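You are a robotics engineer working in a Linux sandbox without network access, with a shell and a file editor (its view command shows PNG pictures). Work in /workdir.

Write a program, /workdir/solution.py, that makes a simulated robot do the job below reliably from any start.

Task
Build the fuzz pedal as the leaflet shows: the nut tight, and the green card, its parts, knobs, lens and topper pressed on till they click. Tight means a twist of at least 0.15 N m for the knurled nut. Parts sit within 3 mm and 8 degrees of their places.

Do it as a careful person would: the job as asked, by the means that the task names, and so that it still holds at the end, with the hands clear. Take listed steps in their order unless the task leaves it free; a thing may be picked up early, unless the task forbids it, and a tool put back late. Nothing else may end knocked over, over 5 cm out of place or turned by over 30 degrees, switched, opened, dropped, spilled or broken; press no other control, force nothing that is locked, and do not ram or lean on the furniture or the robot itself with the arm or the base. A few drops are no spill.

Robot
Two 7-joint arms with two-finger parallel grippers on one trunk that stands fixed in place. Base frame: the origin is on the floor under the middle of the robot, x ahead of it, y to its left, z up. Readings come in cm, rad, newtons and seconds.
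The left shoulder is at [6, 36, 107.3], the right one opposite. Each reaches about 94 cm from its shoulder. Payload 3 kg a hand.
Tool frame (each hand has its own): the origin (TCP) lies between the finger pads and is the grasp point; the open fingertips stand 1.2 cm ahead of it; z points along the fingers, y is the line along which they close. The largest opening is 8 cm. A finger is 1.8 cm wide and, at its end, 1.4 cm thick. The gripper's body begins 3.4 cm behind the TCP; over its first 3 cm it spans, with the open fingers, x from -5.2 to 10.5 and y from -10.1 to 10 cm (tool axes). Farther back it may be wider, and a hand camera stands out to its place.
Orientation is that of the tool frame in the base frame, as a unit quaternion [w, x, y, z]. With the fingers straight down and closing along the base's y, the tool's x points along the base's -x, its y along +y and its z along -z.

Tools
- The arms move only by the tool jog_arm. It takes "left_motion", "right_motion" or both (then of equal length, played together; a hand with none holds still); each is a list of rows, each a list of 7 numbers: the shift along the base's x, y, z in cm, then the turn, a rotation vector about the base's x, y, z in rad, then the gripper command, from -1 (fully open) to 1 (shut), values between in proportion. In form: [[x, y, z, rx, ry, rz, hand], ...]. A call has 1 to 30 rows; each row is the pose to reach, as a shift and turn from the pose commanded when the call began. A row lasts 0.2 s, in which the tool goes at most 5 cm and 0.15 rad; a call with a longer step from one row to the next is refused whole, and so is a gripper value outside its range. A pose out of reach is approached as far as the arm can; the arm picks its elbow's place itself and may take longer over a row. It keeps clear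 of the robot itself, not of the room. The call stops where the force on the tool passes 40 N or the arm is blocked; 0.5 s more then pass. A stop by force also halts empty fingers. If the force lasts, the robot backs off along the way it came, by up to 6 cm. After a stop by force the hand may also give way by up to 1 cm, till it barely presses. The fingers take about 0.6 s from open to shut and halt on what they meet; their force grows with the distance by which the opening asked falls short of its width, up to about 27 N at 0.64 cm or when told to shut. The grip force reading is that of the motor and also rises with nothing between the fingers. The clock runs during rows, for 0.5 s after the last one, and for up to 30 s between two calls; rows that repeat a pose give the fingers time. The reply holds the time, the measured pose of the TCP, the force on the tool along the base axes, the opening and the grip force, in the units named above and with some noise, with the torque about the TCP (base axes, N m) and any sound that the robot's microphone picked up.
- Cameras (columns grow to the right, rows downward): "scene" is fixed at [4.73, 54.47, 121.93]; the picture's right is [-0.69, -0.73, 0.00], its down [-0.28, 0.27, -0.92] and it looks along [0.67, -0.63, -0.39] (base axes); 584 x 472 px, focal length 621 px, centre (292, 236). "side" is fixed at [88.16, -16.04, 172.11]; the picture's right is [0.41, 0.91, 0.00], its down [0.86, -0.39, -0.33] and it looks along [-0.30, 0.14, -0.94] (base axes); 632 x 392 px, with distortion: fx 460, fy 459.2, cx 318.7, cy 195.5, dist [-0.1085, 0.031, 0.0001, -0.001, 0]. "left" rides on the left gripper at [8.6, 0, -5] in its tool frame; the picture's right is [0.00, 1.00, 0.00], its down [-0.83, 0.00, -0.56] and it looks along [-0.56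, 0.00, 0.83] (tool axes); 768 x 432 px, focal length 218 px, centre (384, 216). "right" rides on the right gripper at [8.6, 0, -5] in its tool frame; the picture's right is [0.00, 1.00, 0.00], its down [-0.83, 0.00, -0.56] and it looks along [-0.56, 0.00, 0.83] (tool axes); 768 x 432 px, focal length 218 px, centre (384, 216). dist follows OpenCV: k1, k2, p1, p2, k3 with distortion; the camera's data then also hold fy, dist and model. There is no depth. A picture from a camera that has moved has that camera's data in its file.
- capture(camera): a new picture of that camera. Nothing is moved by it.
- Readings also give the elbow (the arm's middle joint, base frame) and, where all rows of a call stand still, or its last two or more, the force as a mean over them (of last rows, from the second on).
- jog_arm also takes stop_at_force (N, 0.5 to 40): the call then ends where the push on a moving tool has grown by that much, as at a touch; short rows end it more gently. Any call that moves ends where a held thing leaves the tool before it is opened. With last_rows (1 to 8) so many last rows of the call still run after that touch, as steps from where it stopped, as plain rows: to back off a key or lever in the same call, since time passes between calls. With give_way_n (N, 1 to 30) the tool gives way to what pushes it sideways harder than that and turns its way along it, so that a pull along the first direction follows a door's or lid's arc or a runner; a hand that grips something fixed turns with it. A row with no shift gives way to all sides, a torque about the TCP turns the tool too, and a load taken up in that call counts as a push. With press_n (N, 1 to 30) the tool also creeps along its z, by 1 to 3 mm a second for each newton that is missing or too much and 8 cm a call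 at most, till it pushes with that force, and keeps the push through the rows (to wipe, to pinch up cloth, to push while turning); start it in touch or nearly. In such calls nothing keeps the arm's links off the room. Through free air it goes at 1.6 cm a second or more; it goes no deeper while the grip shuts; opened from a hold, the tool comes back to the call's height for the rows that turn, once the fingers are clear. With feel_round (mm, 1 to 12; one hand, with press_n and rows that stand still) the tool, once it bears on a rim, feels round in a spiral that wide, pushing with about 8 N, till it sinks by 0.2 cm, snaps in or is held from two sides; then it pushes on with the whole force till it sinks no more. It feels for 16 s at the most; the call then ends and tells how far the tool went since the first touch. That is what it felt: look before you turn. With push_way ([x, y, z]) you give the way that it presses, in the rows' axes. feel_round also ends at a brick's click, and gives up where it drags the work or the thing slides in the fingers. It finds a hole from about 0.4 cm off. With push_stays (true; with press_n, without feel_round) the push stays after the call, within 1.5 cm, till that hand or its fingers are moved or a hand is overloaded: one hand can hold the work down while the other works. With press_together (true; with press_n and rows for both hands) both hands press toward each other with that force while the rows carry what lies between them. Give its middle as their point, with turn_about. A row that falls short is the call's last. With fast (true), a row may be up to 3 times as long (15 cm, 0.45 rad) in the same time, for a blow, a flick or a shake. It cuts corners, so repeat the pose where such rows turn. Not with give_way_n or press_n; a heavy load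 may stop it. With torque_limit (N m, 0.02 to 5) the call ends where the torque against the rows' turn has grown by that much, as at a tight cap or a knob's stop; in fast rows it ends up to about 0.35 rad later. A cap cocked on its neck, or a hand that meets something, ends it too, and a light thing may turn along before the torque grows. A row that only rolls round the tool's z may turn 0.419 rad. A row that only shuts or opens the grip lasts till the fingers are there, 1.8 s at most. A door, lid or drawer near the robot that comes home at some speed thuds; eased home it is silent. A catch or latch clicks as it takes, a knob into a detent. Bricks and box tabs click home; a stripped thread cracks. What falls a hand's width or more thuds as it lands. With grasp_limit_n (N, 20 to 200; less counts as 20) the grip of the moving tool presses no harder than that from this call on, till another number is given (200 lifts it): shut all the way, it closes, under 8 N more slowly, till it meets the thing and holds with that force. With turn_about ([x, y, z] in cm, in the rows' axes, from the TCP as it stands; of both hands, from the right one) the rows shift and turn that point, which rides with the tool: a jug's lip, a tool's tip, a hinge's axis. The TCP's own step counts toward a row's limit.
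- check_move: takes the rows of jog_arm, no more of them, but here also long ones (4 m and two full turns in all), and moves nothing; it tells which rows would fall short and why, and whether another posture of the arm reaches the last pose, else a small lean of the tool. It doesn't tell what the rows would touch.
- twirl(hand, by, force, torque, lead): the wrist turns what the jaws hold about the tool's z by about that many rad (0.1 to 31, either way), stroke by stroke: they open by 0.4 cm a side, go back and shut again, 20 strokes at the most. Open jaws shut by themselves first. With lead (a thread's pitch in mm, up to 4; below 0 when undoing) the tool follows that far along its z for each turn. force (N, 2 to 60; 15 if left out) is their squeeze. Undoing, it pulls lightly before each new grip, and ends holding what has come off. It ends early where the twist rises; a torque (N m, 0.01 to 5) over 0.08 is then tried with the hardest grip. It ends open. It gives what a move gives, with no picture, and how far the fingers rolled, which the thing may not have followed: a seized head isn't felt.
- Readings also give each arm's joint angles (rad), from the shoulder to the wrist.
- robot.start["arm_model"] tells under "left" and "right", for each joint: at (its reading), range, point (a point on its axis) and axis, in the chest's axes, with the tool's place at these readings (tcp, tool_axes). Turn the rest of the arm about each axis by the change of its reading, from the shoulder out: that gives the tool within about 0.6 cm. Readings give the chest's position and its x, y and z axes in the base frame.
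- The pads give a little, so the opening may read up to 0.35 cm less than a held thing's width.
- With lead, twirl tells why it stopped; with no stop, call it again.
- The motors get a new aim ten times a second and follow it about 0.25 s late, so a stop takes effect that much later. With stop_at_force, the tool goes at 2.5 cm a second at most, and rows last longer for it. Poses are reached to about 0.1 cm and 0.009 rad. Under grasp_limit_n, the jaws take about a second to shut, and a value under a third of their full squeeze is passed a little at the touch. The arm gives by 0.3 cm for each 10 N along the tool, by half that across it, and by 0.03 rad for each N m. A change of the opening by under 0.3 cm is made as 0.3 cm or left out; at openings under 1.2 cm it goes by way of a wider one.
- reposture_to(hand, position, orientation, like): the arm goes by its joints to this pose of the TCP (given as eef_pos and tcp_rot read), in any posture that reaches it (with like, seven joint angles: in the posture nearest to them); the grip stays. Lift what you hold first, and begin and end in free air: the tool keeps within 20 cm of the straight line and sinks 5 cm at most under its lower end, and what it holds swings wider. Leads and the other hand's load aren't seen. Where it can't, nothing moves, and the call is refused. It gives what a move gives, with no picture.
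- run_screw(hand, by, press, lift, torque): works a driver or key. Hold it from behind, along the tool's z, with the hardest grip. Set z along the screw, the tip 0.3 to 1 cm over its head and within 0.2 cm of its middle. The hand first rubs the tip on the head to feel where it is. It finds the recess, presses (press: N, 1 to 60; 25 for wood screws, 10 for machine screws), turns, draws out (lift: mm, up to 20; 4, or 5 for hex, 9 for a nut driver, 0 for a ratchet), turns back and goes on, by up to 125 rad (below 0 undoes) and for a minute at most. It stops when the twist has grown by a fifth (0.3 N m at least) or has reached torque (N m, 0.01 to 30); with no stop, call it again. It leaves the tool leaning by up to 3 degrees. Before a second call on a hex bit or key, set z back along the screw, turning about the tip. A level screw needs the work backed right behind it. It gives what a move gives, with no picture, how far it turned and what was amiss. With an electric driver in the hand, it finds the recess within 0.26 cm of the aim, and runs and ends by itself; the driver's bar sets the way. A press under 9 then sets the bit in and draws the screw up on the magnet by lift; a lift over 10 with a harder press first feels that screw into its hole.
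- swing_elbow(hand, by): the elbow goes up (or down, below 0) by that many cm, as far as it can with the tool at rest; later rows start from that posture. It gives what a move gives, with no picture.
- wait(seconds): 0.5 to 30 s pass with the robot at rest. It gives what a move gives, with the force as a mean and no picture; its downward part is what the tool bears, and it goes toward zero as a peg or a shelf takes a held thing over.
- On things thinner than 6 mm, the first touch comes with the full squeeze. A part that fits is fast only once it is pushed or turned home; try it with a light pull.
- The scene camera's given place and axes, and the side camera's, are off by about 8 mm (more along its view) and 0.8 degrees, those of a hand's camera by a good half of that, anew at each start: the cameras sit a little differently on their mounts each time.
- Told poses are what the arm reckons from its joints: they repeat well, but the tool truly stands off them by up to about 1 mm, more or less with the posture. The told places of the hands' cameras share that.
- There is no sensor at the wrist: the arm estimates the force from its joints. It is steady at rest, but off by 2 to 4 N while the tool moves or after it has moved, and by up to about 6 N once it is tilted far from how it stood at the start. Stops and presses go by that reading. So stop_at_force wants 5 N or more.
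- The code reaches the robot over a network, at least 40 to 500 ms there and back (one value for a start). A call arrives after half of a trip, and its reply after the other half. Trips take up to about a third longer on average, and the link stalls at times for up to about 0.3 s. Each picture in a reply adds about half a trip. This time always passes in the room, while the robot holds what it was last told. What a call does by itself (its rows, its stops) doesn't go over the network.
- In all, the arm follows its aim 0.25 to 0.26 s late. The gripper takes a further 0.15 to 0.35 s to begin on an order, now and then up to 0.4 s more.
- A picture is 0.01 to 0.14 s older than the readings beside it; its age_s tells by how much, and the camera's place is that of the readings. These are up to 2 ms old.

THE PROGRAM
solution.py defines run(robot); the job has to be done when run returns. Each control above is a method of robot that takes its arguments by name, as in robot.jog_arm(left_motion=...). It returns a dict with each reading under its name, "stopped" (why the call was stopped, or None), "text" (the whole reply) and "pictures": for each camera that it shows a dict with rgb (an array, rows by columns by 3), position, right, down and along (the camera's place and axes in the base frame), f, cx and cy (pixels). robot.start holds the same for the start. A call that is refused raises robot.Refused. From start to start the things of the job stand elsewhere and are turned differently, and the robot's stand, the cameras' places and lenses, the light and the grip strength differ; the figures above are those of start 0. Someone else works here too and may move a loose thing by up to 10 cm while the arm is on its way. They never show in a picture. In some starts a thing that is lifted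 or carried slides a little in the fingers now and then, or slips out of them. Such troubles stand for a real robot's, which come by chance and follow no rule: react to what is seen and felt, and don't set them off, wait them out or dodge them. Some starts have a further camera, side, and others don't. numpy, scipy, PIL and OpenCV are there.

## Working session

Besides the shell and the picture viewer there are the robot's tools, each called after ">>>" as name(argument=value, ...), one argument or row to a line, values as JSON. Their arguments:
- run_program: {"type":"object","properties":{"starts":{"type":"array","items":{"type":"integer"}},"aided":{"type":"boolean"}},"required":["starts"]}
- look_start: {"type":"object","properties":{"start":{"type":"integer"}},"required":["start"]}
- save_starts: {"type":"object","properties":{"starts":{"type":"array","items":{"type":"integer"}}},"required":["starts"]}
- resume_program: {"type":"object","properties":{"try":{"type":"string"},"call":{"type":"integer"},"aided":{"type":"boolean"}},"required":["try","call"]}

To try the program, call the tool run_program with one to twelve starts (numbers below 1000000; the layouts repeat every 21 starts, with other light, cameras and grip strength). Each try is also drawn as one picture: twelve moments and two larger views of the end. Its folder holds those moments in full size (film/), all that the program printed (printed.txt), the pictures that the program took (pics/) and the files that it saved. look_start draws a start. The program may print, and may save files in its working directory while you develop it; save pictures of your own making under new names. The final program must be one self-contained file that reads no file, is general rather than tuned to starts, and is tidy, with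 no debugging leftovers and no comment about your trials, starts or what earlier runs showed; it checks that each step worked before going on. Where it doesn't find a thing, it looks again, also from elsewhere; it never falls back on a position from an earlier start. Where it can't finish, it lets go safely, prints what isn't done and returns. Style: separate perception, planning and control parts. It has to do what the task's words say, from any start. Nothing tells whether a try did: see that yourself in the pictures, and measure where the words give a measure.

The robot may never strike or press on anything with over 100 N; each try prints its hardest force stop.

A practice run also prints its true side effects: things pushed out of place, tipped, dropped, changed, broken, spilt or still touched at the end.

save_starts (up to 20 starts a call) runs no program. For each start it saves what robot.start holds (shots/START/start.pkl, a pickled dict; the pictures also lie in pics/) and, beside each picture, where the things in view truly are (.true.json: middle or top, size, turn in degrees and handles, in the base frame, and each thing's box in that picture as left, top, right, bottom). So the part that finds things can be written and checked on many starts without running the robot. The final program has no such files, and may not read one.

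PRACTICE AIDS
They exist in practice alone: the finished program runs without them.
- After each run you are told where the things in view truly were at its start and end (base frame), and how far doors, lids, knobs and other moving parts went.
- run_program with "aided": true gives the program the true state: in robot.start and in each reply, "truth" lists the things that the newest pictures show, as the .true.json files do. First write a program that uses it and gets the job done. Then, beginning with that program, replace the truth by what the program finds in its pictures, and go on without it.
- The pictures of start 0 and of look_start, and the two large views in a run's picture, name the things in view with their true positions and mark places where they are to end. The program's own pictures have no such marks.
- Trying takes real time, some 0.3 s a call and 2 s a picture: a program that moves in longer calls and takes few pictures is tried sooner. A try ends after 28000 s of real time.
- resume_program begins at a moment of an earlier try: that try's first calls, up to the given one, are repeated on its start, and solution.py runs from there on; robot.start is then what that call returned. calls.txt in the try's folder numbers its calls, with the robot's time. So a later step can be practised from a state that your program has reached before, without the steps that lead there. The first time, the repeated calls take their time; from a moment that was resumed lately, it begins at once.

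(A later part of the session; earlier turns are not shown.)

```bash
cd /workdir && cat src/35_relief.py src/40_view.py src/45_match.py
```

```text
class Relief:
    """A height map of a rectangle of the bench. Nothing is taken to be hollow below."""

    def __init__(self, centre, reach, cell):
        self.corner, self.cell = np.asarray(centre)[:2] - reach, cell
        rows, columns = np.round(2 * np.broadcast_to(reach, 2) / cell).astype(int) + 1
        self.heights = np.full((rows, columns), TABLE_Z, np.float32)

    def add(self, shape, pose):
        for corners in shape.corners:
            points = pose(corners)
            cells = (points[:, :2] - self.corner) / self.cell
            low = np.maximum(np.floor(cells.min(0)).astype(int), 0)
            high = np.maximum(np.ceil(cells.max(0)).astype(int) + 1, 0)
            patch = self.heights[low[0]:high[0], low[1]:high[1]]
            if patch.size:
                inside = np.zeros(patch.shape, np.uint8)
                cv2.fillConvexPoly(inside, cv2.convexHull(np.round((cells - low)[:, ::-1] * 16).astype(np.int32)), 1, shift=4)
                np.maximum(patch, inside * np.float32(points[:, 2].max()), out=patch)
        return self

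    def widened(self, margin):
        size = 2 * round(margin / self.cell) + 1
        return cv2.dilate(self.heights, cv2.getStructuringElement(cv2.MORPH_ELLIPSE, (size, size)))

    def cells(self, points):
        cells = ((points[..., :2] - self.corner) / self.cell + 0.5).astype(np.int32)
        rows, columns = self.heights.shape
        return np.clip(cells[..., 0], 0, rows - 1), np.clip(cells[..., 1], 0, columns - 1)

    def at(self, points, heights=None):
        return (self.heights if heights is None else heights)[self.cells(points)]

    def lifts(self, points, maps):
        """For each of some maps like this one, how far the points have to rise to lie above it."""
        cells = self.cells(points)
        return np.array([(heights[cells] - points[:, 2]).max() for heights in maps])
# ---------------------------------------------------------------------------
# Perception: pictures, and models fitted to them
# ---------------------------------------------------------------------------

def blur(image, sigma):
    return cv2.GaussianBlur(image, (0, 0), sigma)


def pick_pixels(image, uv):
    """The image at pixel positions of any shape; zero outside."""
    count, width = uv.size // 2, 1024
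    places = np.zeros((count // width + 1, width, 2), np.float32)
    places.reshape(-1, 2)[:count] = uv.reshape(-1, 2)
    values = cv2.remap(image, places, None, cv2.INTER_LINEAR)
    return values.reshape(-1, *image.shape[2:])[:count].reshape(uv.shape[:-1] + image.shape[2:])


def ramp(x, low, high):
    return np.clip((x - low) / (high - low), 0, 1)


def doubled(normals):
    """Directions as double angles, which makes opposite ones equal."""
    return np.stack([normals[..., 0] ** 2 - normals[..., 1] ** 2, 2 * normals[..., 0] * normals[..., 1]], -1)


def tint_map(image, name):
    """How much each pixel of a colour-balanced image looks like a named colour, in light or in shade."""
    r, g, b = cv2.split(image)
    top = np.maximum(np.maximum(r, g), b)
    scale = top + 0.06
    return {"red": lambda: ramp((r - g - 1.2 * np.abs(g - b)) / scale, 0.2, 0.4),
            "orange": lambda: ramp(np.minimum(r - g, 1.8 * (g - b)) / scale, 0.2, 0.3),
            "yellow": lambda: ramp((g - b - 0.8 * np.abs(r - g)) / scale, 0.14, 0.28),
            "green": lambda: ramp((g - np.maximum(r, b)) / scale, 0.08, 0.22),
            "blue": lambda: ramp(np.minimum(b - g, 1.5 * (g - r)) / scale, 0.05, 0.14),
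            "navy": lambda: ramp((g - r) / scale, 0.17, 0.23) * ramp((b - g) / scale, 0.1, 0.18),
            "black": lambda: ramp(top, 0.5, 0.36) * ramp(np.abs(b - r) / scale, 0.32, 0.2),
            "light": lambda: ramp(top, 0.22, 0.42) * ramp(np.ptp(image, axis=2) / scale, 0.36, 0.2)}[name]()


class Camera:
    """What has been learned about a hand camera: where it sits on the hand, and its colour balance."""

    def __init__(self):
        self.mount = CAMERA_MOUNT
        self.gain = np.full(3, 1 / 190, np.float32)


class View:
    """A picture from a hand camera, with the hand's pose and opening."""

    def __init__(self, picture, camera, opening):
        u, _, vt = np.linalg.svd(np.column_stack([picture["right"], picture["down"], picture["along"]]))
        self.hand = Pose(picture["position"], u @ vt) @ CAMERA_MOUNT.inverse()
        self.raw, self.camera, self.opening = picture["rgb"], camera, opening
        self.focal, self.centre = picture["f"], np.array([picture["cx"], picture["cy"]]) - 0.5
        self.eye, self.tints = self.hand @ camera.mount, {}

    def renewed(self, hand=None):
        """The same picture under the camera's present calibration, optionally with the hand put elsewhere."""
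        view = object.__new__(View)
        for name in ("raw", "camera", "opening", "focal", "centre"):
            setattr(view, name, getattr(self, name))
        view.hand = hand or self.hand
        view.eye, view.tints = view.hand @ self.camera.mount, {}
        return view

    def project(self, points):
        q = self.eye.local(points)
        return q[..., :2] / np.maximum(q[..., 2:], 0.05) * self.focal + self.centre

    def on_level(self, uv, z):
        """Where the rays through these pixels meet a level plane."""
        uv = np.asarray(uv, float)
        rays = np.concatenate([(uv - self.centre) / self.focal, np.ones(uv.shape[:-1] + (1,))], -1) @ self.eye.rot.T
        return self.eye.pos + rays * (z - self.eye.pos[2]) / np.minimum(rays[..., 2:], -1e-3)

    def scale(self, point):
        """Pixels per cm at a point."""
        return self.focal / max(self.eye.local(point)[2], 1.0)

    @cached_property
    def image(self):
        return blur(self.raw.astype(np.float32) * self.camera.gain, 0.7)

    @cached_property
    def clear(self):
        """One where the hand itself does not fill the picture."""
        mask = np.zeros(self.raw.shape[:2], np.uint8)
        mask[3:-3, 3:-3] = 1
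        rings = [cut_corners(cut) for cut in FINGER_CUTS]
        for first, second in zip(rings, rings[1:]):
            for corners in both_fingers(np.vstack([first, second]), self.opening):
                cv2.fillConvexPoly(mask, cv2.convexHull(self.project(self.hand(corners)).round().astype(np.int32)), 0)
        mask[int(self.project(self.hand(BODY_EDGE))[:, 1].min()) - 2:] = 0
        return cv2.erode(mask, np.ones((3, 3), np.uint8)).astype(np.float32)

    def sees(self, points):
        return pick_pixels(self.clear, self.project(points)) > 0.99

    @cached_property
    def edges(self):
        """Per pixel, the edge's direction as a double angle; its length is near one on the crest of a clear edge."""
        level = np.sqrt(self.image + 0.02)
        gx, gy = cv2.Sobel(level, -1, 1, 0, scale=0.125), cv2.Sobel(level, -1, 0, 1, scale=0.125)
        xx, yy, xy = (gx * gx).sum(2), (gy * gy).sum(2), (gx * gy).sum(2)
        norm = 1.6 * blur(xx + yy, 1.8) + 0.018 ** 2
        return np.dstack([(xx - yy) / norm, 2 * xy / norm])

    @cached_property
    def soft_edges(self):
        return 1.3 * blur(self.edges, 1.0)

    @cached_property
    def speckle(self):
        """High where edges of several directions lie close together, as round a small thing; zero along a line."""
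        edges = self.edges * self.clear[..., None]
        return blur(np.linalg.norm(edges, axis=2), 5.0) - np.linalg.norm(blur(edges, 5.0), axis=2)

    def tint(self, name):
        if name not in self.tints:
            self.tints[name] = tint_map(self.image, name)
        return self.tints[name]

    def edge_normals(self, points, tangents):
        uv = self.project(points)
        along = unit(self.project(points + 0.01 * tangents) - uv + 1e-9)
        return uv, along[..., ::-1] * [1, -1]

    def nearest_edges(self, uv, normals, reach):
        """For each pixel position, the offset along its normal to the clearest edge near by, and a trust in it."""
        steps = np.arange(-reach - 1, reach + 1.01, 0.5)
        profile = pick_pixels(self.image, uv[:, None] + normals[:, None] * steps[:, None])
        slope = np.linalg.norm(profile[:, 2:] - profile[:, :-2], axis=2)
        left, middle, right = slope[:, :-2], slope[:, 1:-1], slope[:, 2:]
        noise = 0.025 + 0.045 * np.sqrt(profile.mean((1, 2)))[:, None]
        trust = (middle >= np.maximum(left, right)) * middle ** 2 / (middle ** 2 + noise ** 2)
        best = (trust * middle ** 0.3 * np.exp(-0.5 * (steps[2:-2] / (0.8 * reach)) ** 2)).argmax(1)
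        at = np.arange(len(uv)), best
        bend = np.minimum(left[at] - 2 * middle[at] + right[at], -1e-6)
        return steps[2:-2][best] + np.clip(0.25 * (left[at] - right[at]) / bend, -0.5, 0.5), trust[at]


def visible_samples(shape, pose, view, blockers=(), masked=True):
    """Points and tangents of the edges that a view should show."""
    eye = pose.local(view.eye.pos)
    samples = shape.facing(eye)
    keep = np.ones(len(samples), bool)
    if len(shape.planes) > 1:
        keep &= ~shape.hides(eye, samples[:, :3])
    points = pose(samples[:, :3])
    for other, where in blockers:
        keep &= ~other.hides(where.local(view.eye.pos), where.local(points), -0.05)
    if masked:
        keep &= view.sees(points)
    return points[keep], samples[keep, 3:6] @ pose.rot.T


def measure_edges(shape, pose, view, reach, blockers=(), masked=True):
    """For each visible sample: its point, how its picture moves with it, the offset to the edge found, and a trust."""
    points, tangents = visible_samples(shape, pose, view, blockers, masked)
    uv, normals = view.edge_normals(points, tangents)
    q = view.eye.local(points)
    pull = np.column_stack([normals, -(normals * q[:, :2]).sum(1) / q[:, 2]]) * view.focal / q[:, 2:]
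    return (points, pull @ view.eye.rot.T, *view.nearest_edges(uv, normals, reach))


def robust_step(rows, offsets, trusts, reach, play, moved):
    """The change that best explains the offsets, outliers aside, and the share of the edges that it meets."""
    rows, offsets, trusts = np.vstack(rows), np.concatenate(offsets), np.concatenate(trusts)
    step, width = np.zeros(len(play)), 0.3 * reach
    for _ in range(5):
        weights = 0.3 * trusts / (1 + ((offsets - rows @ step) / width) ** 2) ** 1.5 / width ** 2
        step = np.linalg.solve(rows.T @ (rows * weights[:, None]) + np.diag(play ** -2),
                               rows.T @ (weights * offsets) - moved / play ** 2)
    return step, float(np.sum(trusts * np.exp(-0.5 * ((offsets - rows @ step) / 0.8) ** 2)) / (len(trusts) + 1))


def fit(shape, pose, views, play, reaches=(4, 3, 2, 2), axes=np.eye(3), blockers=(), masked=True):
    """Draws a model onto the edges in some views. Returns its pose and the share of its edges that were met.

    play holds how far the pose may be off: three shifts (cm) along the axes and three turns (degrees) about them.
    shape may be a function of the view.
    """
    play = np.concatenate([play[:3], np.radians(play[3:])]) + 1e-6
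    moved, met = np.zeros(6), 0.0
    for reach in reaches:
        points, pulls, offsets, trusts = zip(*(
            measure_edges(shape(view) if callable(shape) else shape, pose, view, reach, blockers, masked) for view in views))
        rows = [np.hstack([pull @ axes, np.cross(p - pose.pos, pull) @ axes]) for p, pull in zip(points, pulls)]
        step, met = robust_step(rows, offsets, trusts, reach, play, moved)
        moved += step
        pose = Pose(pose.pos + axes @ step[:3], turn(axes @ step[3:]) @ pose.rot)
    return pose, met


def edge_scores(shape, pose, shifts, view, field, masked=True):
    """How well a field of edges follows the model when it is moved by each of the shifts."""
    points, tangents = visible_samples(shape, pose, view, masked=masked)
    directions = doubled(view.edge_normals(points, tangents)[1])
    return (pick_pixels(field, view.project(points + shifts[:, None])) * directions).sum((1, 2)) / (len(points) + 1)


def grid(radius, step, axes=(X, Y)):
    ticks = np.arange(-round(radius / step), round(radius / step) + 1) * step
    shifts = np.array(list(product(ticks, repeat=len(axes)))) @ np.array(axes)
    return shifts[np.linalg.norm(shifts, axis=1) <= radius + step / 2]


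def calibrate_mount(camera, views):
    """Finds where the camera truly sits, from the fingers in its pictures. Returns the share of their edges met."""
    camera.mount = CAMERA_MOUNT
    views = [view.renewed(Pose()) for view in views]

    def fingers(view):
        return hand_edges(round(view.opening, 2))

    shifts = grid(1.1, 0.12, (X, Y, Z))
    score = sum(edge_scores(fingers(v), Pose(), shifts, v, blur(v.edges, 2.0), masked=False)
                for v in views[::max(1, len(views) // 4)])
    starts = []
    for shift in shifts[np.argsort(-score)[:150]]:
        if len(starts) < 4 and all(np.linalg.norm(shift - other) > 0.25 for other in starts):
            starts.append(shift)
    pose, met = max((fit(fingers, Pose(shift), views, (1, 1, 1, 0.6, 0.6, 0.6), (6, 5, 4, 3, 2, 2), masked=False)
                     for shift in starts), key=lambda result: result[1])
    camera.mount = pose.inverse() @ CAMERA_MOUNT
    return met


def refine_mount(camera, views, solids):
    """Refines the camera's place on the hand by the fingers and by things that stand level at known heights."""
    play = np.array([0.5, 0.5, 0.5, 0.02, 0.02, 0.02] + [0.5, 0.5, 0.05] * len(solids))
    shapes, poses = map(list, zip(*solids))
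    moved = np.zeros(len(play))
    for reach in (5, 4, 3, 2, 2):
        rows, offsets, trusts = [], [], []
        for view in views:
            view.eye = view.hand @ camera.mount
            for i, (shape, pose) in enumerate([*zip(shapes, poses), (hand_edges(round(view.opening, 2)), view.hand)]):
                on_bench = i < len(solids)
                others = [solid for j, solid in enumerate(zip(shapes, poses)) if j != i and on_bench]
                points, pull, offset, trust = measure_edges(shape, pose, view, reach, others, masked=on_bench)
                row = np.zeros((len(points), len(play)))
                row[:, :6] = -np.hstack([pull @ view.hand.rot, np.cross(points - view.eye.pos, pull) @ view.hand.rot])
                if on_bench:
                    row[:, 6 + 3 * i:9 + 3 * i] = np.column_stack([pull[:, :2], np.cross(points - pose.pos, pull)[:, 2]])
                rows.append(row)
                offsets.append(offset)
                trusts.append(trust)
        step, _ = robust_step(rows, offsets, trusts, reach, play, moved)
        moved += step
        camera.mount = Pose(camera.mount.pos + step[:3], turn(step[3:6]) @ camera.mount.rot)
        poses = [Pose(pose.pos + [dx, dy, 0], turn(angle * Z) @ pose.rot)
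                 for pose, (dx, dy, angle) in zip(poses, step[6:].reshape(-1, 3))]


def balance_colours(camera, views):
    """Scales the camera's colours so that the well-lit grey bench reads one in each of them."""
    pixels = np.vstack([view.raw[view.clear > 0][::23] for view in views]).astype(np.float32)
    pixels = pixels[(np.ptp(pixels, axis=1) < 0.25 * pixels.max(1)) & (pixels.max(1) < 252)]
    camera.gain = 1 / np.median(pixels[pixels.sum(1) > np.percentile(pixels.sum(1), 45)], axis=0)
class Thing:
    """A part as it was last seen."""

    def __init__(self, kind, pose, score=0.0):
        self.kind, self.pose, self.score = kind, pose, score
        self.views, self.failures, self.sank, self.clicked = [], [], False, False


def resting_turns(kind):
    """The ways a small part may lie on a level top."""
    def around(rot, span):
        return [spin(yaw) @ rot for yaw in range(0, span, 15)]

    if not kind.round:
        rolls = (0, 90) if kind.blank or kind.either_way_up else (0, 90, 180, 270)
        turns = [rot for roll in rolls for rot in around(spin(roll, X), 360 if kind.keyed else 180)]
        return turns + (around(spin(90, Y), 180) if kind.blank else [])
    turns = around(np.eye(3), 360) if kind.keyed else [np.eye(3)]
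    if not kind.either_way_up:
        turns.append(spin(180, X))
    if kind.size[2] > 0.4 * kind.size[0]:
        turns += [rot for roll in ((0, 90, 180, 270) if kind.keyed else (0,))
                  for rot in around(spin(90, Y) @ spin(roll), 180 if kind.either_way_up else 360)]
    return turns


def levelled(kind, rot):
    """The turn into which a part falls from this one when it is let go on a level top."""
    axis = 2 if kind.round else np.abs(rot[2]).argmax()
    now = rot[:, axis]
    if kind.round and abs(now[2]) < np.cos(np.arctan2(kind.size[0], kind.size[2])):
        then = unit(now * [1, 1, 0])
    else:
        then = Z * np.sign(now[2])
    return turn(unit(np.cross(now, then) + 1e-12) * np.radians(angle_between(now, then))) @ rot


def settle(kind, rot, places, ground):
    """The height of a turned part's middle at each place, and whether a step would prop it up there."""
    skin = kind.skin @ rot.T
    skin = skin[skin[:, 2] < skin[:, 2].min() + 1.3]
    skin = skin[np.argsort(skin[:, 2])][::1 + len(skin) // 150]
    inset = skin[:, :2] * (1 - 0.17 / np.maximum(np.linalg.norm(skin[:, :2], axis=1, keepdims=True), 0.17))
    under = ground.at(places[:, None, :2] + inset)
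    heights = (under - skin[:, 2]).max(1)
    above = heights[:, None] + skin[:, 2]
    touching = above - under < 0.25
    step = np.where(touching, under, 0).max(1) - np.where(touching, under, np.inf).min(1)
    beside = (ground.at(places[:, None, :2] + 1.15 * skin[:, :2]) > above).any(1)
    return heights, (step > 0.25) | (beside & (above[:, 0] - under[:, 0] < 0.1))


def likeness(kind, turns, middles, views, blockers=(), soft=False):
    """Scores poses of a part by the edges and colours in some views; middles holds a row of positions for each turn."""
    turns = np.array(turns)
    anchors = middles[:, middles.shape[1] // 2][:, None]
    sums = {}

    def turned(vectors):
        return vectors @ turns.transpose(0, 2, 1)

    def in_sight(view, points):
        flat = points.reshape(-1, 3)
        hidden = ~view.sees(flat)
        for shape, pose in blockers:
            hidden |= shape.hides(pose.local(view.eye.pos), pose.local(flat), -0.12)
        return ~hidden.reshape(points.shape[:2])

    def gather(name, image, uv, weights, moves, directions=None):
        used = np.arange(len(turns))[:, None], np.argsort(-weights, axis=1)[:, :max(1, (weights > 0).sum(1).max())]
        values = pick_pixels(image, uv[used].astype(np.float32)[:, None] + moves[:, :, None])
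        weights, weight = weights[used][..., None].astype(np.float32), weights.sum(1, keepdims=True)
        if directions is None:
            total = (values @ weights)[..., 0]
        else:  # edges that run only one way, as along a line, count for less
            directions = directions[used].astype(np.float32)
            values = values[..., 0] * directions[:, None, :, 0] + values[..., 1] * directions[:, None, :, 1]
            centred = directions - (directions * weights).sum(1, keepdims=True) / (weight[..., None] + 1e-6)
            total = (values @ weights)[..., 0] - 0.6 * np.linalg.norm(values @ (centred * weights), axis=2)
        old = sums.get(name, (0, 0))
        sums[name] = old[0] + total, old[1] + weight

    def mean(name, prior, doubt):
        total, weight = sums.get(name, (0, 0))
        return (total + prior * doubt) / (weight + doubt)

    samples = kind.shape.samples
    points, tangents, first, second = (turned(samples[:, i:i + 3]) for i in (0, 3, 6, 9))
    points = points + anchors
    painted_on = (samples[:, 6:9] == samples[:, 9:12]).all(1)
    on_base = any(shape is NEST and np.all(np.abs(pose.local(anchors[0, 0])[:2]) < [6.5, 3]) for shape, pose in blockers)
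    stands_out = kind.tint not in ("light", "blue", on_base and "black") and len(kind.shape.planes) == 1
    for view in views:
        scale = view.scale(anchors[0, 0])
        trust = min(scale, 20) / 20
        moves = (view.project(middles) - view.project(anchors)).astype(np.float32)
        toward = unit(view.eye.pos - points)
        a, b = (first * toward).sum(2), (second * toward).sum(2)
        outline = (a > 0) != (b > 0)
        inner = ramp(np.minimum(a, b), 0.1, 0.4) * np.where(painted_on, 1, 0.5) * (samples[:, 12] == 0)
        uv, n = view.edge_normals(points, tangents)
        length = np.linalg.norm(view.project(points + 0.01 * tangents) - uv, axis=2) / (0.01 * scale)
        weights = trust * in_sight(view, points) * np.minimum(length, 1)
        gather("edges", view.soft_edges if soft else view.edges, uv, weights * np.where(outline, 1, inner), moves, doubled(n))
        if stands_out:
            outward = n * np.sign(((uv - view.project(anchors)) * n).sum(2, keepdims=True))
            gather("beyond", view.tint(kind.tint), uv + 2.5 * outward, weights * outline, moves)
        for tint, probes in kind.probes.items():
            spots = turned(probes[:, :3]) + anchors
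            facing = ramp((turned(probes[:, 3:]) * unit(view.eye.pos - spots)).sum(2), 0.15, 0.5)
            gather(tint, view.tint(tint), view.project(spots), trust * facing * in_sight(view, spots), moves)
    marks = sum(0.25 * (mean(tint, 0.4, 0.5) - 0.4) for tint in kind.probes if tint != kind.tint)
    colour = mean(kind.tint, 0.0, 0.5)
    return mean("edges", 0.0, 6.0) * (0.4 + 0.6 * colour) + 0.4 * (colour - 1) - 0.4 * mean("beyond", 0.0, 1.0) + marks


def score_pose(kind, pose, views, blockers=()):
    return float(likeness(kind, [pose.rot], pose.pos[None, None], views, blockers)[0, 0])


def match_part(kind, flat, leans, near, radius, views, ground, blockers):
    """The pose near a point in which a part best explains the views: in one of the flat turns, or leaning."""
    turns = flat + [lean @ rot for lean in leans for rot in flat[::1 + len(flat) // 60]]
    places = np.asarray(near) * [1, 1, 0] + grid(radius, max(0.14, radius / 7))
    heights, propped = map(np.array, zip(*(settle(kind, rot, places, ground) for rot in turns)))
    middles = places + heights[..., None] * Z
    scores = likeness(kind, turns, middles, views, blockers, soft=True)
    scores[len(flat):] -= ~propped[len(flat):]
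    order = [i for i in np.argsort(-scores.max(1)) if scores[i].max() > scores.max() - 0.25]
    found = []
    for i in [i for i in order if i < len(flat)][:5] + [i for i in order if i >= len(flat)][:4]:
        leaning = i >= len(flat)
        play = (0.2, 0.2, 0.15, 10, 10, 10) if leaning else (0.2, 0.2, 0.04, 0, 0, 10)
        pose, _ = fit(kind.shape, Pose(middles[i, scores[i].argmax()], turns[i]), views, play,
                      (3, 2, 2) if kind.radius < 2 else (5, 4, 3, 2, 2), blockers=blockers)
        found.append(Thing(kind, pose, score_pose(kind, pose, views, blockers) - (0.03 if leaning else 0)))
    return max(found, key=lambda thing: thing.score)


def measure_load(kind, held, view):
    """How a part lies in the fingers, given how it should; and how well the picture bears that out."""
    pose, _ = fit(kind.shape, view.hand @ held, [view], (0.2, 0.03, 0.2, 1, 6, 4 if kind.keyed else 1), (6, 4, 3, 2, 2),
                  view.hand.rot)
    return view.hand.inverse() @ pose, score_pose(kind, pose, [view])
```

```bash
cd /workdir && cat src/50_bench.py src/60_room.py
```

```text
def top_view(views, image_of, points):
    """The weighted mean, over the views that see them, of some picture's values at points; and the weight."""
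    total, weight = np.zeros((2, *points.shape[:-1]), np.float32)
    for view in views:
        uv = view.project(points)
        trust = pick_pixels(view.clear, uv) * (15 / np.linalg.norm(points - view.eye.pos, axis=-1)) ** 3
        total += trust * pick_pixels(image_of(view), uv)
        weight += trust
    return total / (weight + 1e-3), weight


def ring_cue(views, points, kind):
    """How well the edges at each point, at the height of a standing tube's top, form that top's rings."""
    samples = kind.shape.samples
    samples = samples[(samples[:, 2] > kind.half - 0.01) & (samples[:, 12] == 0)][::2]
    total, weight = np.zeros((2, *points.shape[:-1]), np.float32)
    for view in views:
        trust = view.sees(points) * (15 / np.linalg.norm(points - view.eye.pos, axis=-1)) ** 3
        near = trust > 0.2
        for sample in samples:
            uv, n = view.edge_normals(points[near] + sample[:3] * [1, 1, 0], sample[3:6])
            total[near] += trust[near] * (pick_pixels(view.soft_edges, uv) * doubled(n)).sum(1)
        weight += trust * near * len(samples)
    return total / (weight + 0.1)


def peaks(values, floor, apart):
    """Rows and columns of the local maxima above a floor, the highest first."""
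    size = 2 * apart + 1
    found = np.argwhere((values >= cv2.dilate(values, np.ones((size, size), np.uint8))) & (values > floor))
    kept = []
    for cell in found[np.argsort(-values[tuple(found.T)])]:
        if all(np.abs(cell - other).max() > apart for other in kept):
            kept.append(cell)
    return kept


def find_mat(views):
    """The blue mat's pose and how well it matched, from views taken high above the bench."""
    step, best = 0.5, (-np.inf, None)
    ticks = np.arange(-60, 60, step)
    plane = np.stack(np.broadcast_arrays(ticks[:, None], ticks[None, :], 0.0), -1)
    for yaw in range(-20, 21, 4):
        points = Pose([60, 0, MAT_Z], spin(yaw))(plane)
        blue, weight = top_view(views, lambda view: view.tint("blue"), points)
        votes = (blue - 0.35) * (weight > 0.005)
        inner, outer = (cv2.boxFilter(votes, -1, tuple(int(n) | 1 for n in size[::-1] / step), normalize=False,
                                      borderType=cv2.BORDER_CONSTANT) for size in (MAT_SIZE, MAT_SIZE + 4))
        score = (inner - 2 * (outer - inner)) * step ** 2 / MAT_SIZE.prod()
        if score.max() > best[0]:
            best = score.max(), Pose(points[np.unravel_index(score.argmax(), score.shape)], spin(yaw))
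    return fit(MAT, best[1], views, (1, 1, 0, 0, 0, 3), (8, 6, 4, 3))[0], best[0]


class Bench:
    """What is known to stand where."""

    def __init__(self, mat):
        self.mat = self.pedal = mat
        self.loose, self.fitted = [], []

    def solids(self, but=None):
        """Shape and pose of everything known."""
        return ([(MAT, self.mat), (NEST, self.pedal)] + [(t.kind.shape, self.pedal @ t.pose) for t in self.fitted]
                + [(t.kind.shape, t.pose) for t in self.loose if t is not but])

    def large_solids(self, kind):
        """What a part of this kind may stand on or hide behind."""
        return ([(MAT, self.mat), (NEST, self.pedal)] + [(t.kind.shape, self.pedal @ t.pose) for t in self.fitted]
                + [(t.kind.shape, t.pose) for t in self.loose if t.kind.radius > 5 and t.kind is not kind])

    def relief(self, solids, centre, reach, cell=0.05):
        relief = Relief(centre, reach, cell)
        for shape, pose in solids:
            relief.add(shape, pose)
        return relief

    def missing(self, kind):
        return kind.count - sum(thing.kind is kind for thing in self.loose + self.fitted)

    def locate_pedal(self, views, play=0.3):
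        """Measures the pedal anew by whatever of it is built; returns the share of its edges that were met."""
        shape = Shape().joined(NEST, Pose())
        for thing in self.fitted:
            shape.joined(thing.kind.shape, thing.pose, edges=thing.kind.radius > 5)
        blockers = [(t.kind.shape, t.pose) for t in self.loose if np.linalg.norm(t.pose.pos - self.pedal.pos) < 15]
        pose, met = fit(shape, self.pedal, views, (play, play, 0.03, 0.1, 0.1, 5 * play), (5, 4, 3, 2, 2), blockers=blockers)
        if met > 0.3:
            self.pedal = Pose([*pose.pos[:2], MAT_Z], spin(pose.yaw))
        return met

    def match(self, kind, near, views, radius=0.7, turns=None):
        """Looks for a part round a point."""
        views = [view for view in views if view.sees(np.array([[*near[:2], MAT_Z + 0.5]]))[0]]
        views = sorted(views, key=lambda view: np.linalg.norm(view.eye.pos - near))[:4]
        if not views:
            return Thing(kind, Pose(near), -1.0)
        solids = self.large_solids(kind)
        offset, leans = self.mat.local(near)[:2], []
        if turns is None and np.all(np.abs(offset) < MAT_SIZE / 2 + kind.radius + radius / 2):
            for axis in np.flatnonzero(np.abs(offset) > MAT_SIZE / 2 - 0.3 - radius):
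                hinge = np.cross(Z, self.mat.rot[:, axis] * np.sign(offset[axis]))
                leans += [spin(degrees, hinge) for degrees in (20, 38)]
        return match_part(kind, turns or resting_turns(kind), leans, near, radius, views,
                          self.relief(solids, near, kind.radius + radius + 1), solids)

    def recognise(self, thing, views, seat):
        """The part as the views show it near its last known pose, or on its seat; what does not show is kept."""
        kind, solids = thing.kind, self.large_solids(thing.kind)
        starts = [(thing.pose, (0.15, 0.15, 0.02, 0, 0, 5))]
        if np.linalg.norm(self.pedal.local(thing.pose.pos)[:2] - seat.place) < 0.8:
            rot = levelled(kind, thing.pose.rot)
            starts = [(Pose(self.pedal(seat.pose(height).pos), rot), (0.1, 0.1, 0.1, 2, 2, 5))
                      for height in (seat.rest, seat.entry, seat.home or seat.rest)]
        poses = [fit(kind.shape, pose, views, play, blockers=solids)[0] for pose, play in starts]
        found = [Thing(kind, pose, score_pose(kind, pose, views, solids) + 0.03 + 0.15 * thing.sank) for pose in poses]
        turns = [spin(thing.pose.yaw + half + more) for half in (0, 180) for more in range(-12, 13, 3)] if kind.radius > 5 else None
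        best = max(found + [self.match(kind, thing.pose.pos, views, 0.8, turns)], key=lambda seen: seen.score)
        return Thing(kind, Pose(best.pose.pos, kind.twin(best.pose.rot, thing.pose.rot)), best.score)

    def search_area(self):
        """Points over the part of the bench where the kit may lie, each a little above what it would lie on."""
        step = 0.2
        plane = self.mat(np.stack(np.broadcast_arrays(np.arange(-13.6, 15.1, step)[:, None],
                                                      np.arange(-44, 48, step)[None, :], 0.0), -1))
        plane[..., 2] = self.relief(self.large_solids(None), self.mat.pos, np.array([30, 55]), step).at(plane)
        return plane

    def find_large(self, kind, views):
        """The card or the cover, found as the largest patch of its colour."""
        points = self.search_area()
        points[..., 2] = MAT_Z + max(1.0, kind.size[2])
        patch = top_view(views, lambda view: view.tint(kind.tint), points)[0] > 0.6
        patch = cv2.morphologyEx(patch.astype(np.uint8), cv2.MORPH_CLOSE, np.ones((5, 5), np.uint8))
        count, labels, stats, _ = cv2.connectedComponentsWithStats(patch)
        found = [Thing(kind, self.mat, -1.0)]
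        for index in np.argsort(-stats[1:, cv2.CC_STAT_AREA])[:2] + 1:
            if stats[index, cv2.CC_STAT_AREA] > 300:
                middle, sides, angle = cv2.minAreaRect(points[labels == index][:, :2].astype(np.float32))
                yaw = angle + 90 * (sides[1] > sides[0])
                turns = [spin(yaw + half + more) for half in (0, 180) for more in range(-6, 7, 3)]
                found.append(self.match(kind, np.array([*middle, MAT_Z]), views, 1.4, turns))
        return max(found, key=lambda thing: thing.score)

    def sightings(self, kinds, views):
        """Every likely part of these kinds in the views, the likeliest first."""
        points = self.search_area() + 0.7 * Z
        speckle, weight = top_view(views, lambda view: view.speckle, points)
        free = weight > 0.1
        for pose, size in [(t.pose, t.kind.size) for t in self.loose]:
            free &= (np.abs(pose.local(points)) > size / 2 + 0.2)[..., :2 if pose.tilt < 45 else 3].any(-1)
        found = []
        for kind in kinds:
            tint = top_view(views, lambda view: view.tint("navy" if "navy" in kind.probes else kind.tint), points)[0]
            spread = 1.5 * min(kind.size[:2].prod() ** 0.5, 2.6)
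            cues = [0.3 * (blur(tint, spread) - blur(tint, 2.2 * spread)), blur(speckle * ramp(tint, 0.1, 0.5), spread)]
            if kind.round and kind.either_way_up:
                cues.append(0.3 * ring_cue(views, points + (kind.size[2] - 0.7) * Z, kind))
            places = []
            for cue in cues:
                for cell in peaks(cue * free, 0.02, 4)[:2 * kind.count + 6]:
                    if all(np.linalg.norm(points[tuple(cell)] - other) > 0.45 for other in places):
                        places.append(points[tuple(cell)])
            found += [self.match(kind, place, views, 0.8 if kind.radius < 2 else 1.4) for place in places]
        return sorted(found, key=lambda thing: -thing.score)

    def take_stock(self, views, kinds, least=0.15, refuted=()):
        """Adds the parts of these kinds that the views show and that are not yet accounted for."""
        kinds = [kind for kind in kinds if self.missing(kind) > 0]
        for kind in kinds:
            if kind.radius > 5:
                thing = self.find_large(kind, views)
                if thing.score > least:
                    self.loose.append(thing)
        small = [kind for kind in kinds if kind.radius < 5]
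        for thing in self.sightings(small, views) if small else ():
            taken = [t.pose.pos for t in [*self.loose, *refuted]] + [self.pedal(t.pose.pos) for t in self.fitted]
            if thing.score > least and self.missing(thing.kind) > 0 and all(
                    np.linalg.norm(thing.pose.pos - other) > 0.85 for other in taken):
                self.loose.append(thing)
# ---------------------------------------------------------------------------
# Planning. An aim is a pose of the hand: x, y, z, yaw and pitch.
# ---------------------------------------------------------------------------

def tool_pose(aim):
    return Pose(aim[:3], tool_axes(*aim[3:]))


def raised(aim, by):
    return aim + [0, 0, by, 0, 0]


def steps_along(way, shift, degrees):
    """Aims along a way, its first one left out, that lie no more than a shift and a turn apart."""
    aims = []
    for a, b in zip(way, way[1:]):
        count = np.ceil(max(np.linalg.norm(b[:3] - a[:3]) / shift, np.linalg.norm(b[3:] - a[3:]) / degrees, 1))
        aims += list(np.linspace(a, b, int(count) + 1)[1:])
    return aims


def strain(side, aim):
    """How hard an aim is on an arm: nought in the middle of its range, infinite beyond its ends."""
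    axis = tool_axes(*aim[3:])[:, 2]
    wrist = aim[:3] - 20.7 * axis - SHOULDERS[side]
    along = wrist @ axis
    stretch = np.hypot(np.linalg.norm(wrist - along * axis) - 8.8, along)
    twist = abs(aim[3] - heading(aim[:3] - SHOULDERS[side]) - (18 if side == "right" else -18)) / 148
    if stretch > 70.5 or twist > 1:
        return np.inf
    wrist -= 8.8 * unit(wrist - along * axis)
    out = np.linalg.norm(wrist[:2])
    forearm = np.arctan2(-wrist[2], out) + np.arccos((stretch ** 2 + 478) / (78.6 * stretch)) + 0.21
    bent_back = np.degrees(forearm - np.arctan2(-axis[2], axis[:2] @ wrist[:2] / out))
    return np.inf if bent_back > 26 else max(0.0, stretch - 66) / 5 + twist ** 4 + max(0.0, bent_back - 5) / 25


def windings(side, aim):
    """The aim with each yaw, a full turn apart, at which the arm reaches it; and the strain."""
    aims = [np.array([*aim[:3], wrap(aim[3]) + more, aim[4]]) for more in (-360, 0, 360) if abs(wrap(aim[3]) + more) < 230]
    return [(aim, cost) for aim in aims if (cost := strain(side, aim)) < np.inf]


@lru_cache(maxsize=64)
def finger_sweep(*openings):
    return np.vstack([points for opening in openings for points in both_fingers(FINGER_SKIN, opening)])


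class Room:
    """The space that is free for the hand. The fingers may reach into the one part that is being handled."""

    FINGER_MARGINS, BODY_MARGINS, PRICES = (0.28, 0.16, 0.04), (0.8, 0.4, 0.2), (0.0, 0.4, 1.2)
    GAP = 0.1

    def __init__(self, bench, thing=None):
        self.mat, self.known = bench.mat, {}
        reach = np.array([19, 52])
        self.fine = bench.relief(bench.solids(but=thing), self.mat.pos, reach, 0.04)
        self.others = bench.relief(bench.solids(but=thing), self.mat.pos, reach, 0.2)
        self.coarse = bench.relief(bench.solids(), self.mat.pos, reach, 0.2)
        self.for_fingers = [self.fine.widened(margin) for margin in self.FINGER_MARGINS]
        self.for_body = [self.coarse.widened(margin) for margin in self.BODY_MARGINS]
        self.back = BACK_X
        if thing:
            self.back = max(BACK_X, self.mat.local(thing.pose(thing.kind.skin))[:, 0].max() + 0.2)

    def backdrop(self, points):
        """A bound on the height of what stands behind the mat: the leaflet, and other things to its left."""
        x, y, _ = self.mat.local(points).T
        slope = TABLE_Z + 2.75 * (x - self.back)
        return np.minimum(np.where(y < 11, slope, (x > BACK_X + 2) * np.maximum(slope - 11, TABLE_Z + 8)), TABLE_Z + 30)

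    def floors(self, aim, *openings):
        """For each width of margin, the lowest height of the aim at which the hand is clear at these openings."""
        key = (*np.round(aim[:2], 2), round(wrap(aim[3]), 1), round(aim[4], 1), *np.round(openings, 2))
            tool = Pose([*aim[:2], 0], tool_axes(*aim[3:]))
            fingers, body = tool(finger_sweep(*key[4:])), tool(BODY_SKIN)
            floors = np.maximum(self.fine.lifts(fingers, self.for_fingers), self.coarse.lifts(body, self.for_body))
            both = np.vstack([fingers[::2], body])
            if self.mat.local(both)[:, 0].max() > BACK_X - 0.5:
                floors = np.maximum(floors, [(self.backdrop(both + margin * self.mat.rot[:, 0]) - both[:, 2]).max()
                                             for margin in self.FINGER_MARGINS])
            self.known[key] = floors + self.GAP

    def price(self, aim, *openings):
        """What the tightness of an aim costs; infinite if the hand has no room."""
        return next((price for price, floor in zip(self.PRICES, self.floors(aim, *openings)) if floor < aim[2] + 1e-3), np.inf)

    def route(self, start, end, opening, load=()):
        """A way between two aims that leads over everything, with a load given as points in the tool's frame."""
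        points = np.vstack([finger_sweep(round(opening, 1))[::3], BODY_SKIN, np.reshape(load, (-1, 3))])
        heights, ways = np.maximum(self.others.widened(1.0), MAT_Z + (1.2 if len(load) else 3.8)), []
        for limit in (np.inf, 2.0, -5.0):  # drawing back first lets the hand turn away from the leaflet
            drawn = [aim - np.append(self.mat.rot[:, 0], [0, 0]) * max(self.mat.local(aim[:3])[0] - limit, 0) for aim in (start, end)]
            way, cruise = [start, *drawn, end], 0.0
            for aim in [start] + steps_along(way, 1.2, 5.0):
                swept = Pose([*aim[:2], 0], tool_axes(*aim[3:]))(points)
                under = np.maximum(self.others.at(swept, heights), self.backdrop(swept + 0.3 * self.mat.rot[:, 0]))
                cruise = max(cruise, (under - swept[:, 2]).max() + 1.0)
            way = [start] + [raised(aim, max(0, cruise - aim[2])) for aim in way] + [end]
            length = np.linalg.norm(np.diff(np.array(way)[:, :3], axis=0), axis=1).sum()
            ways.append((length + 2 * cruise, [b for a, b in zip(way, way[1:]) if np.abs(b - a).max() > 1e-6] or [end]))
        return min(ways, key=lambda way: way[0])[1]

    @cached_property
    def elbow_room(self):
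        """For each cell, how far it lies from anything that is not bare mat."""
        bare = np.abs(self.others.heights - MAT_Z) < 0.05
        return cv2.distanceTransform(bare.astype(np.uint8), cv2.DIST_L2, 5) * self.others.cell
```

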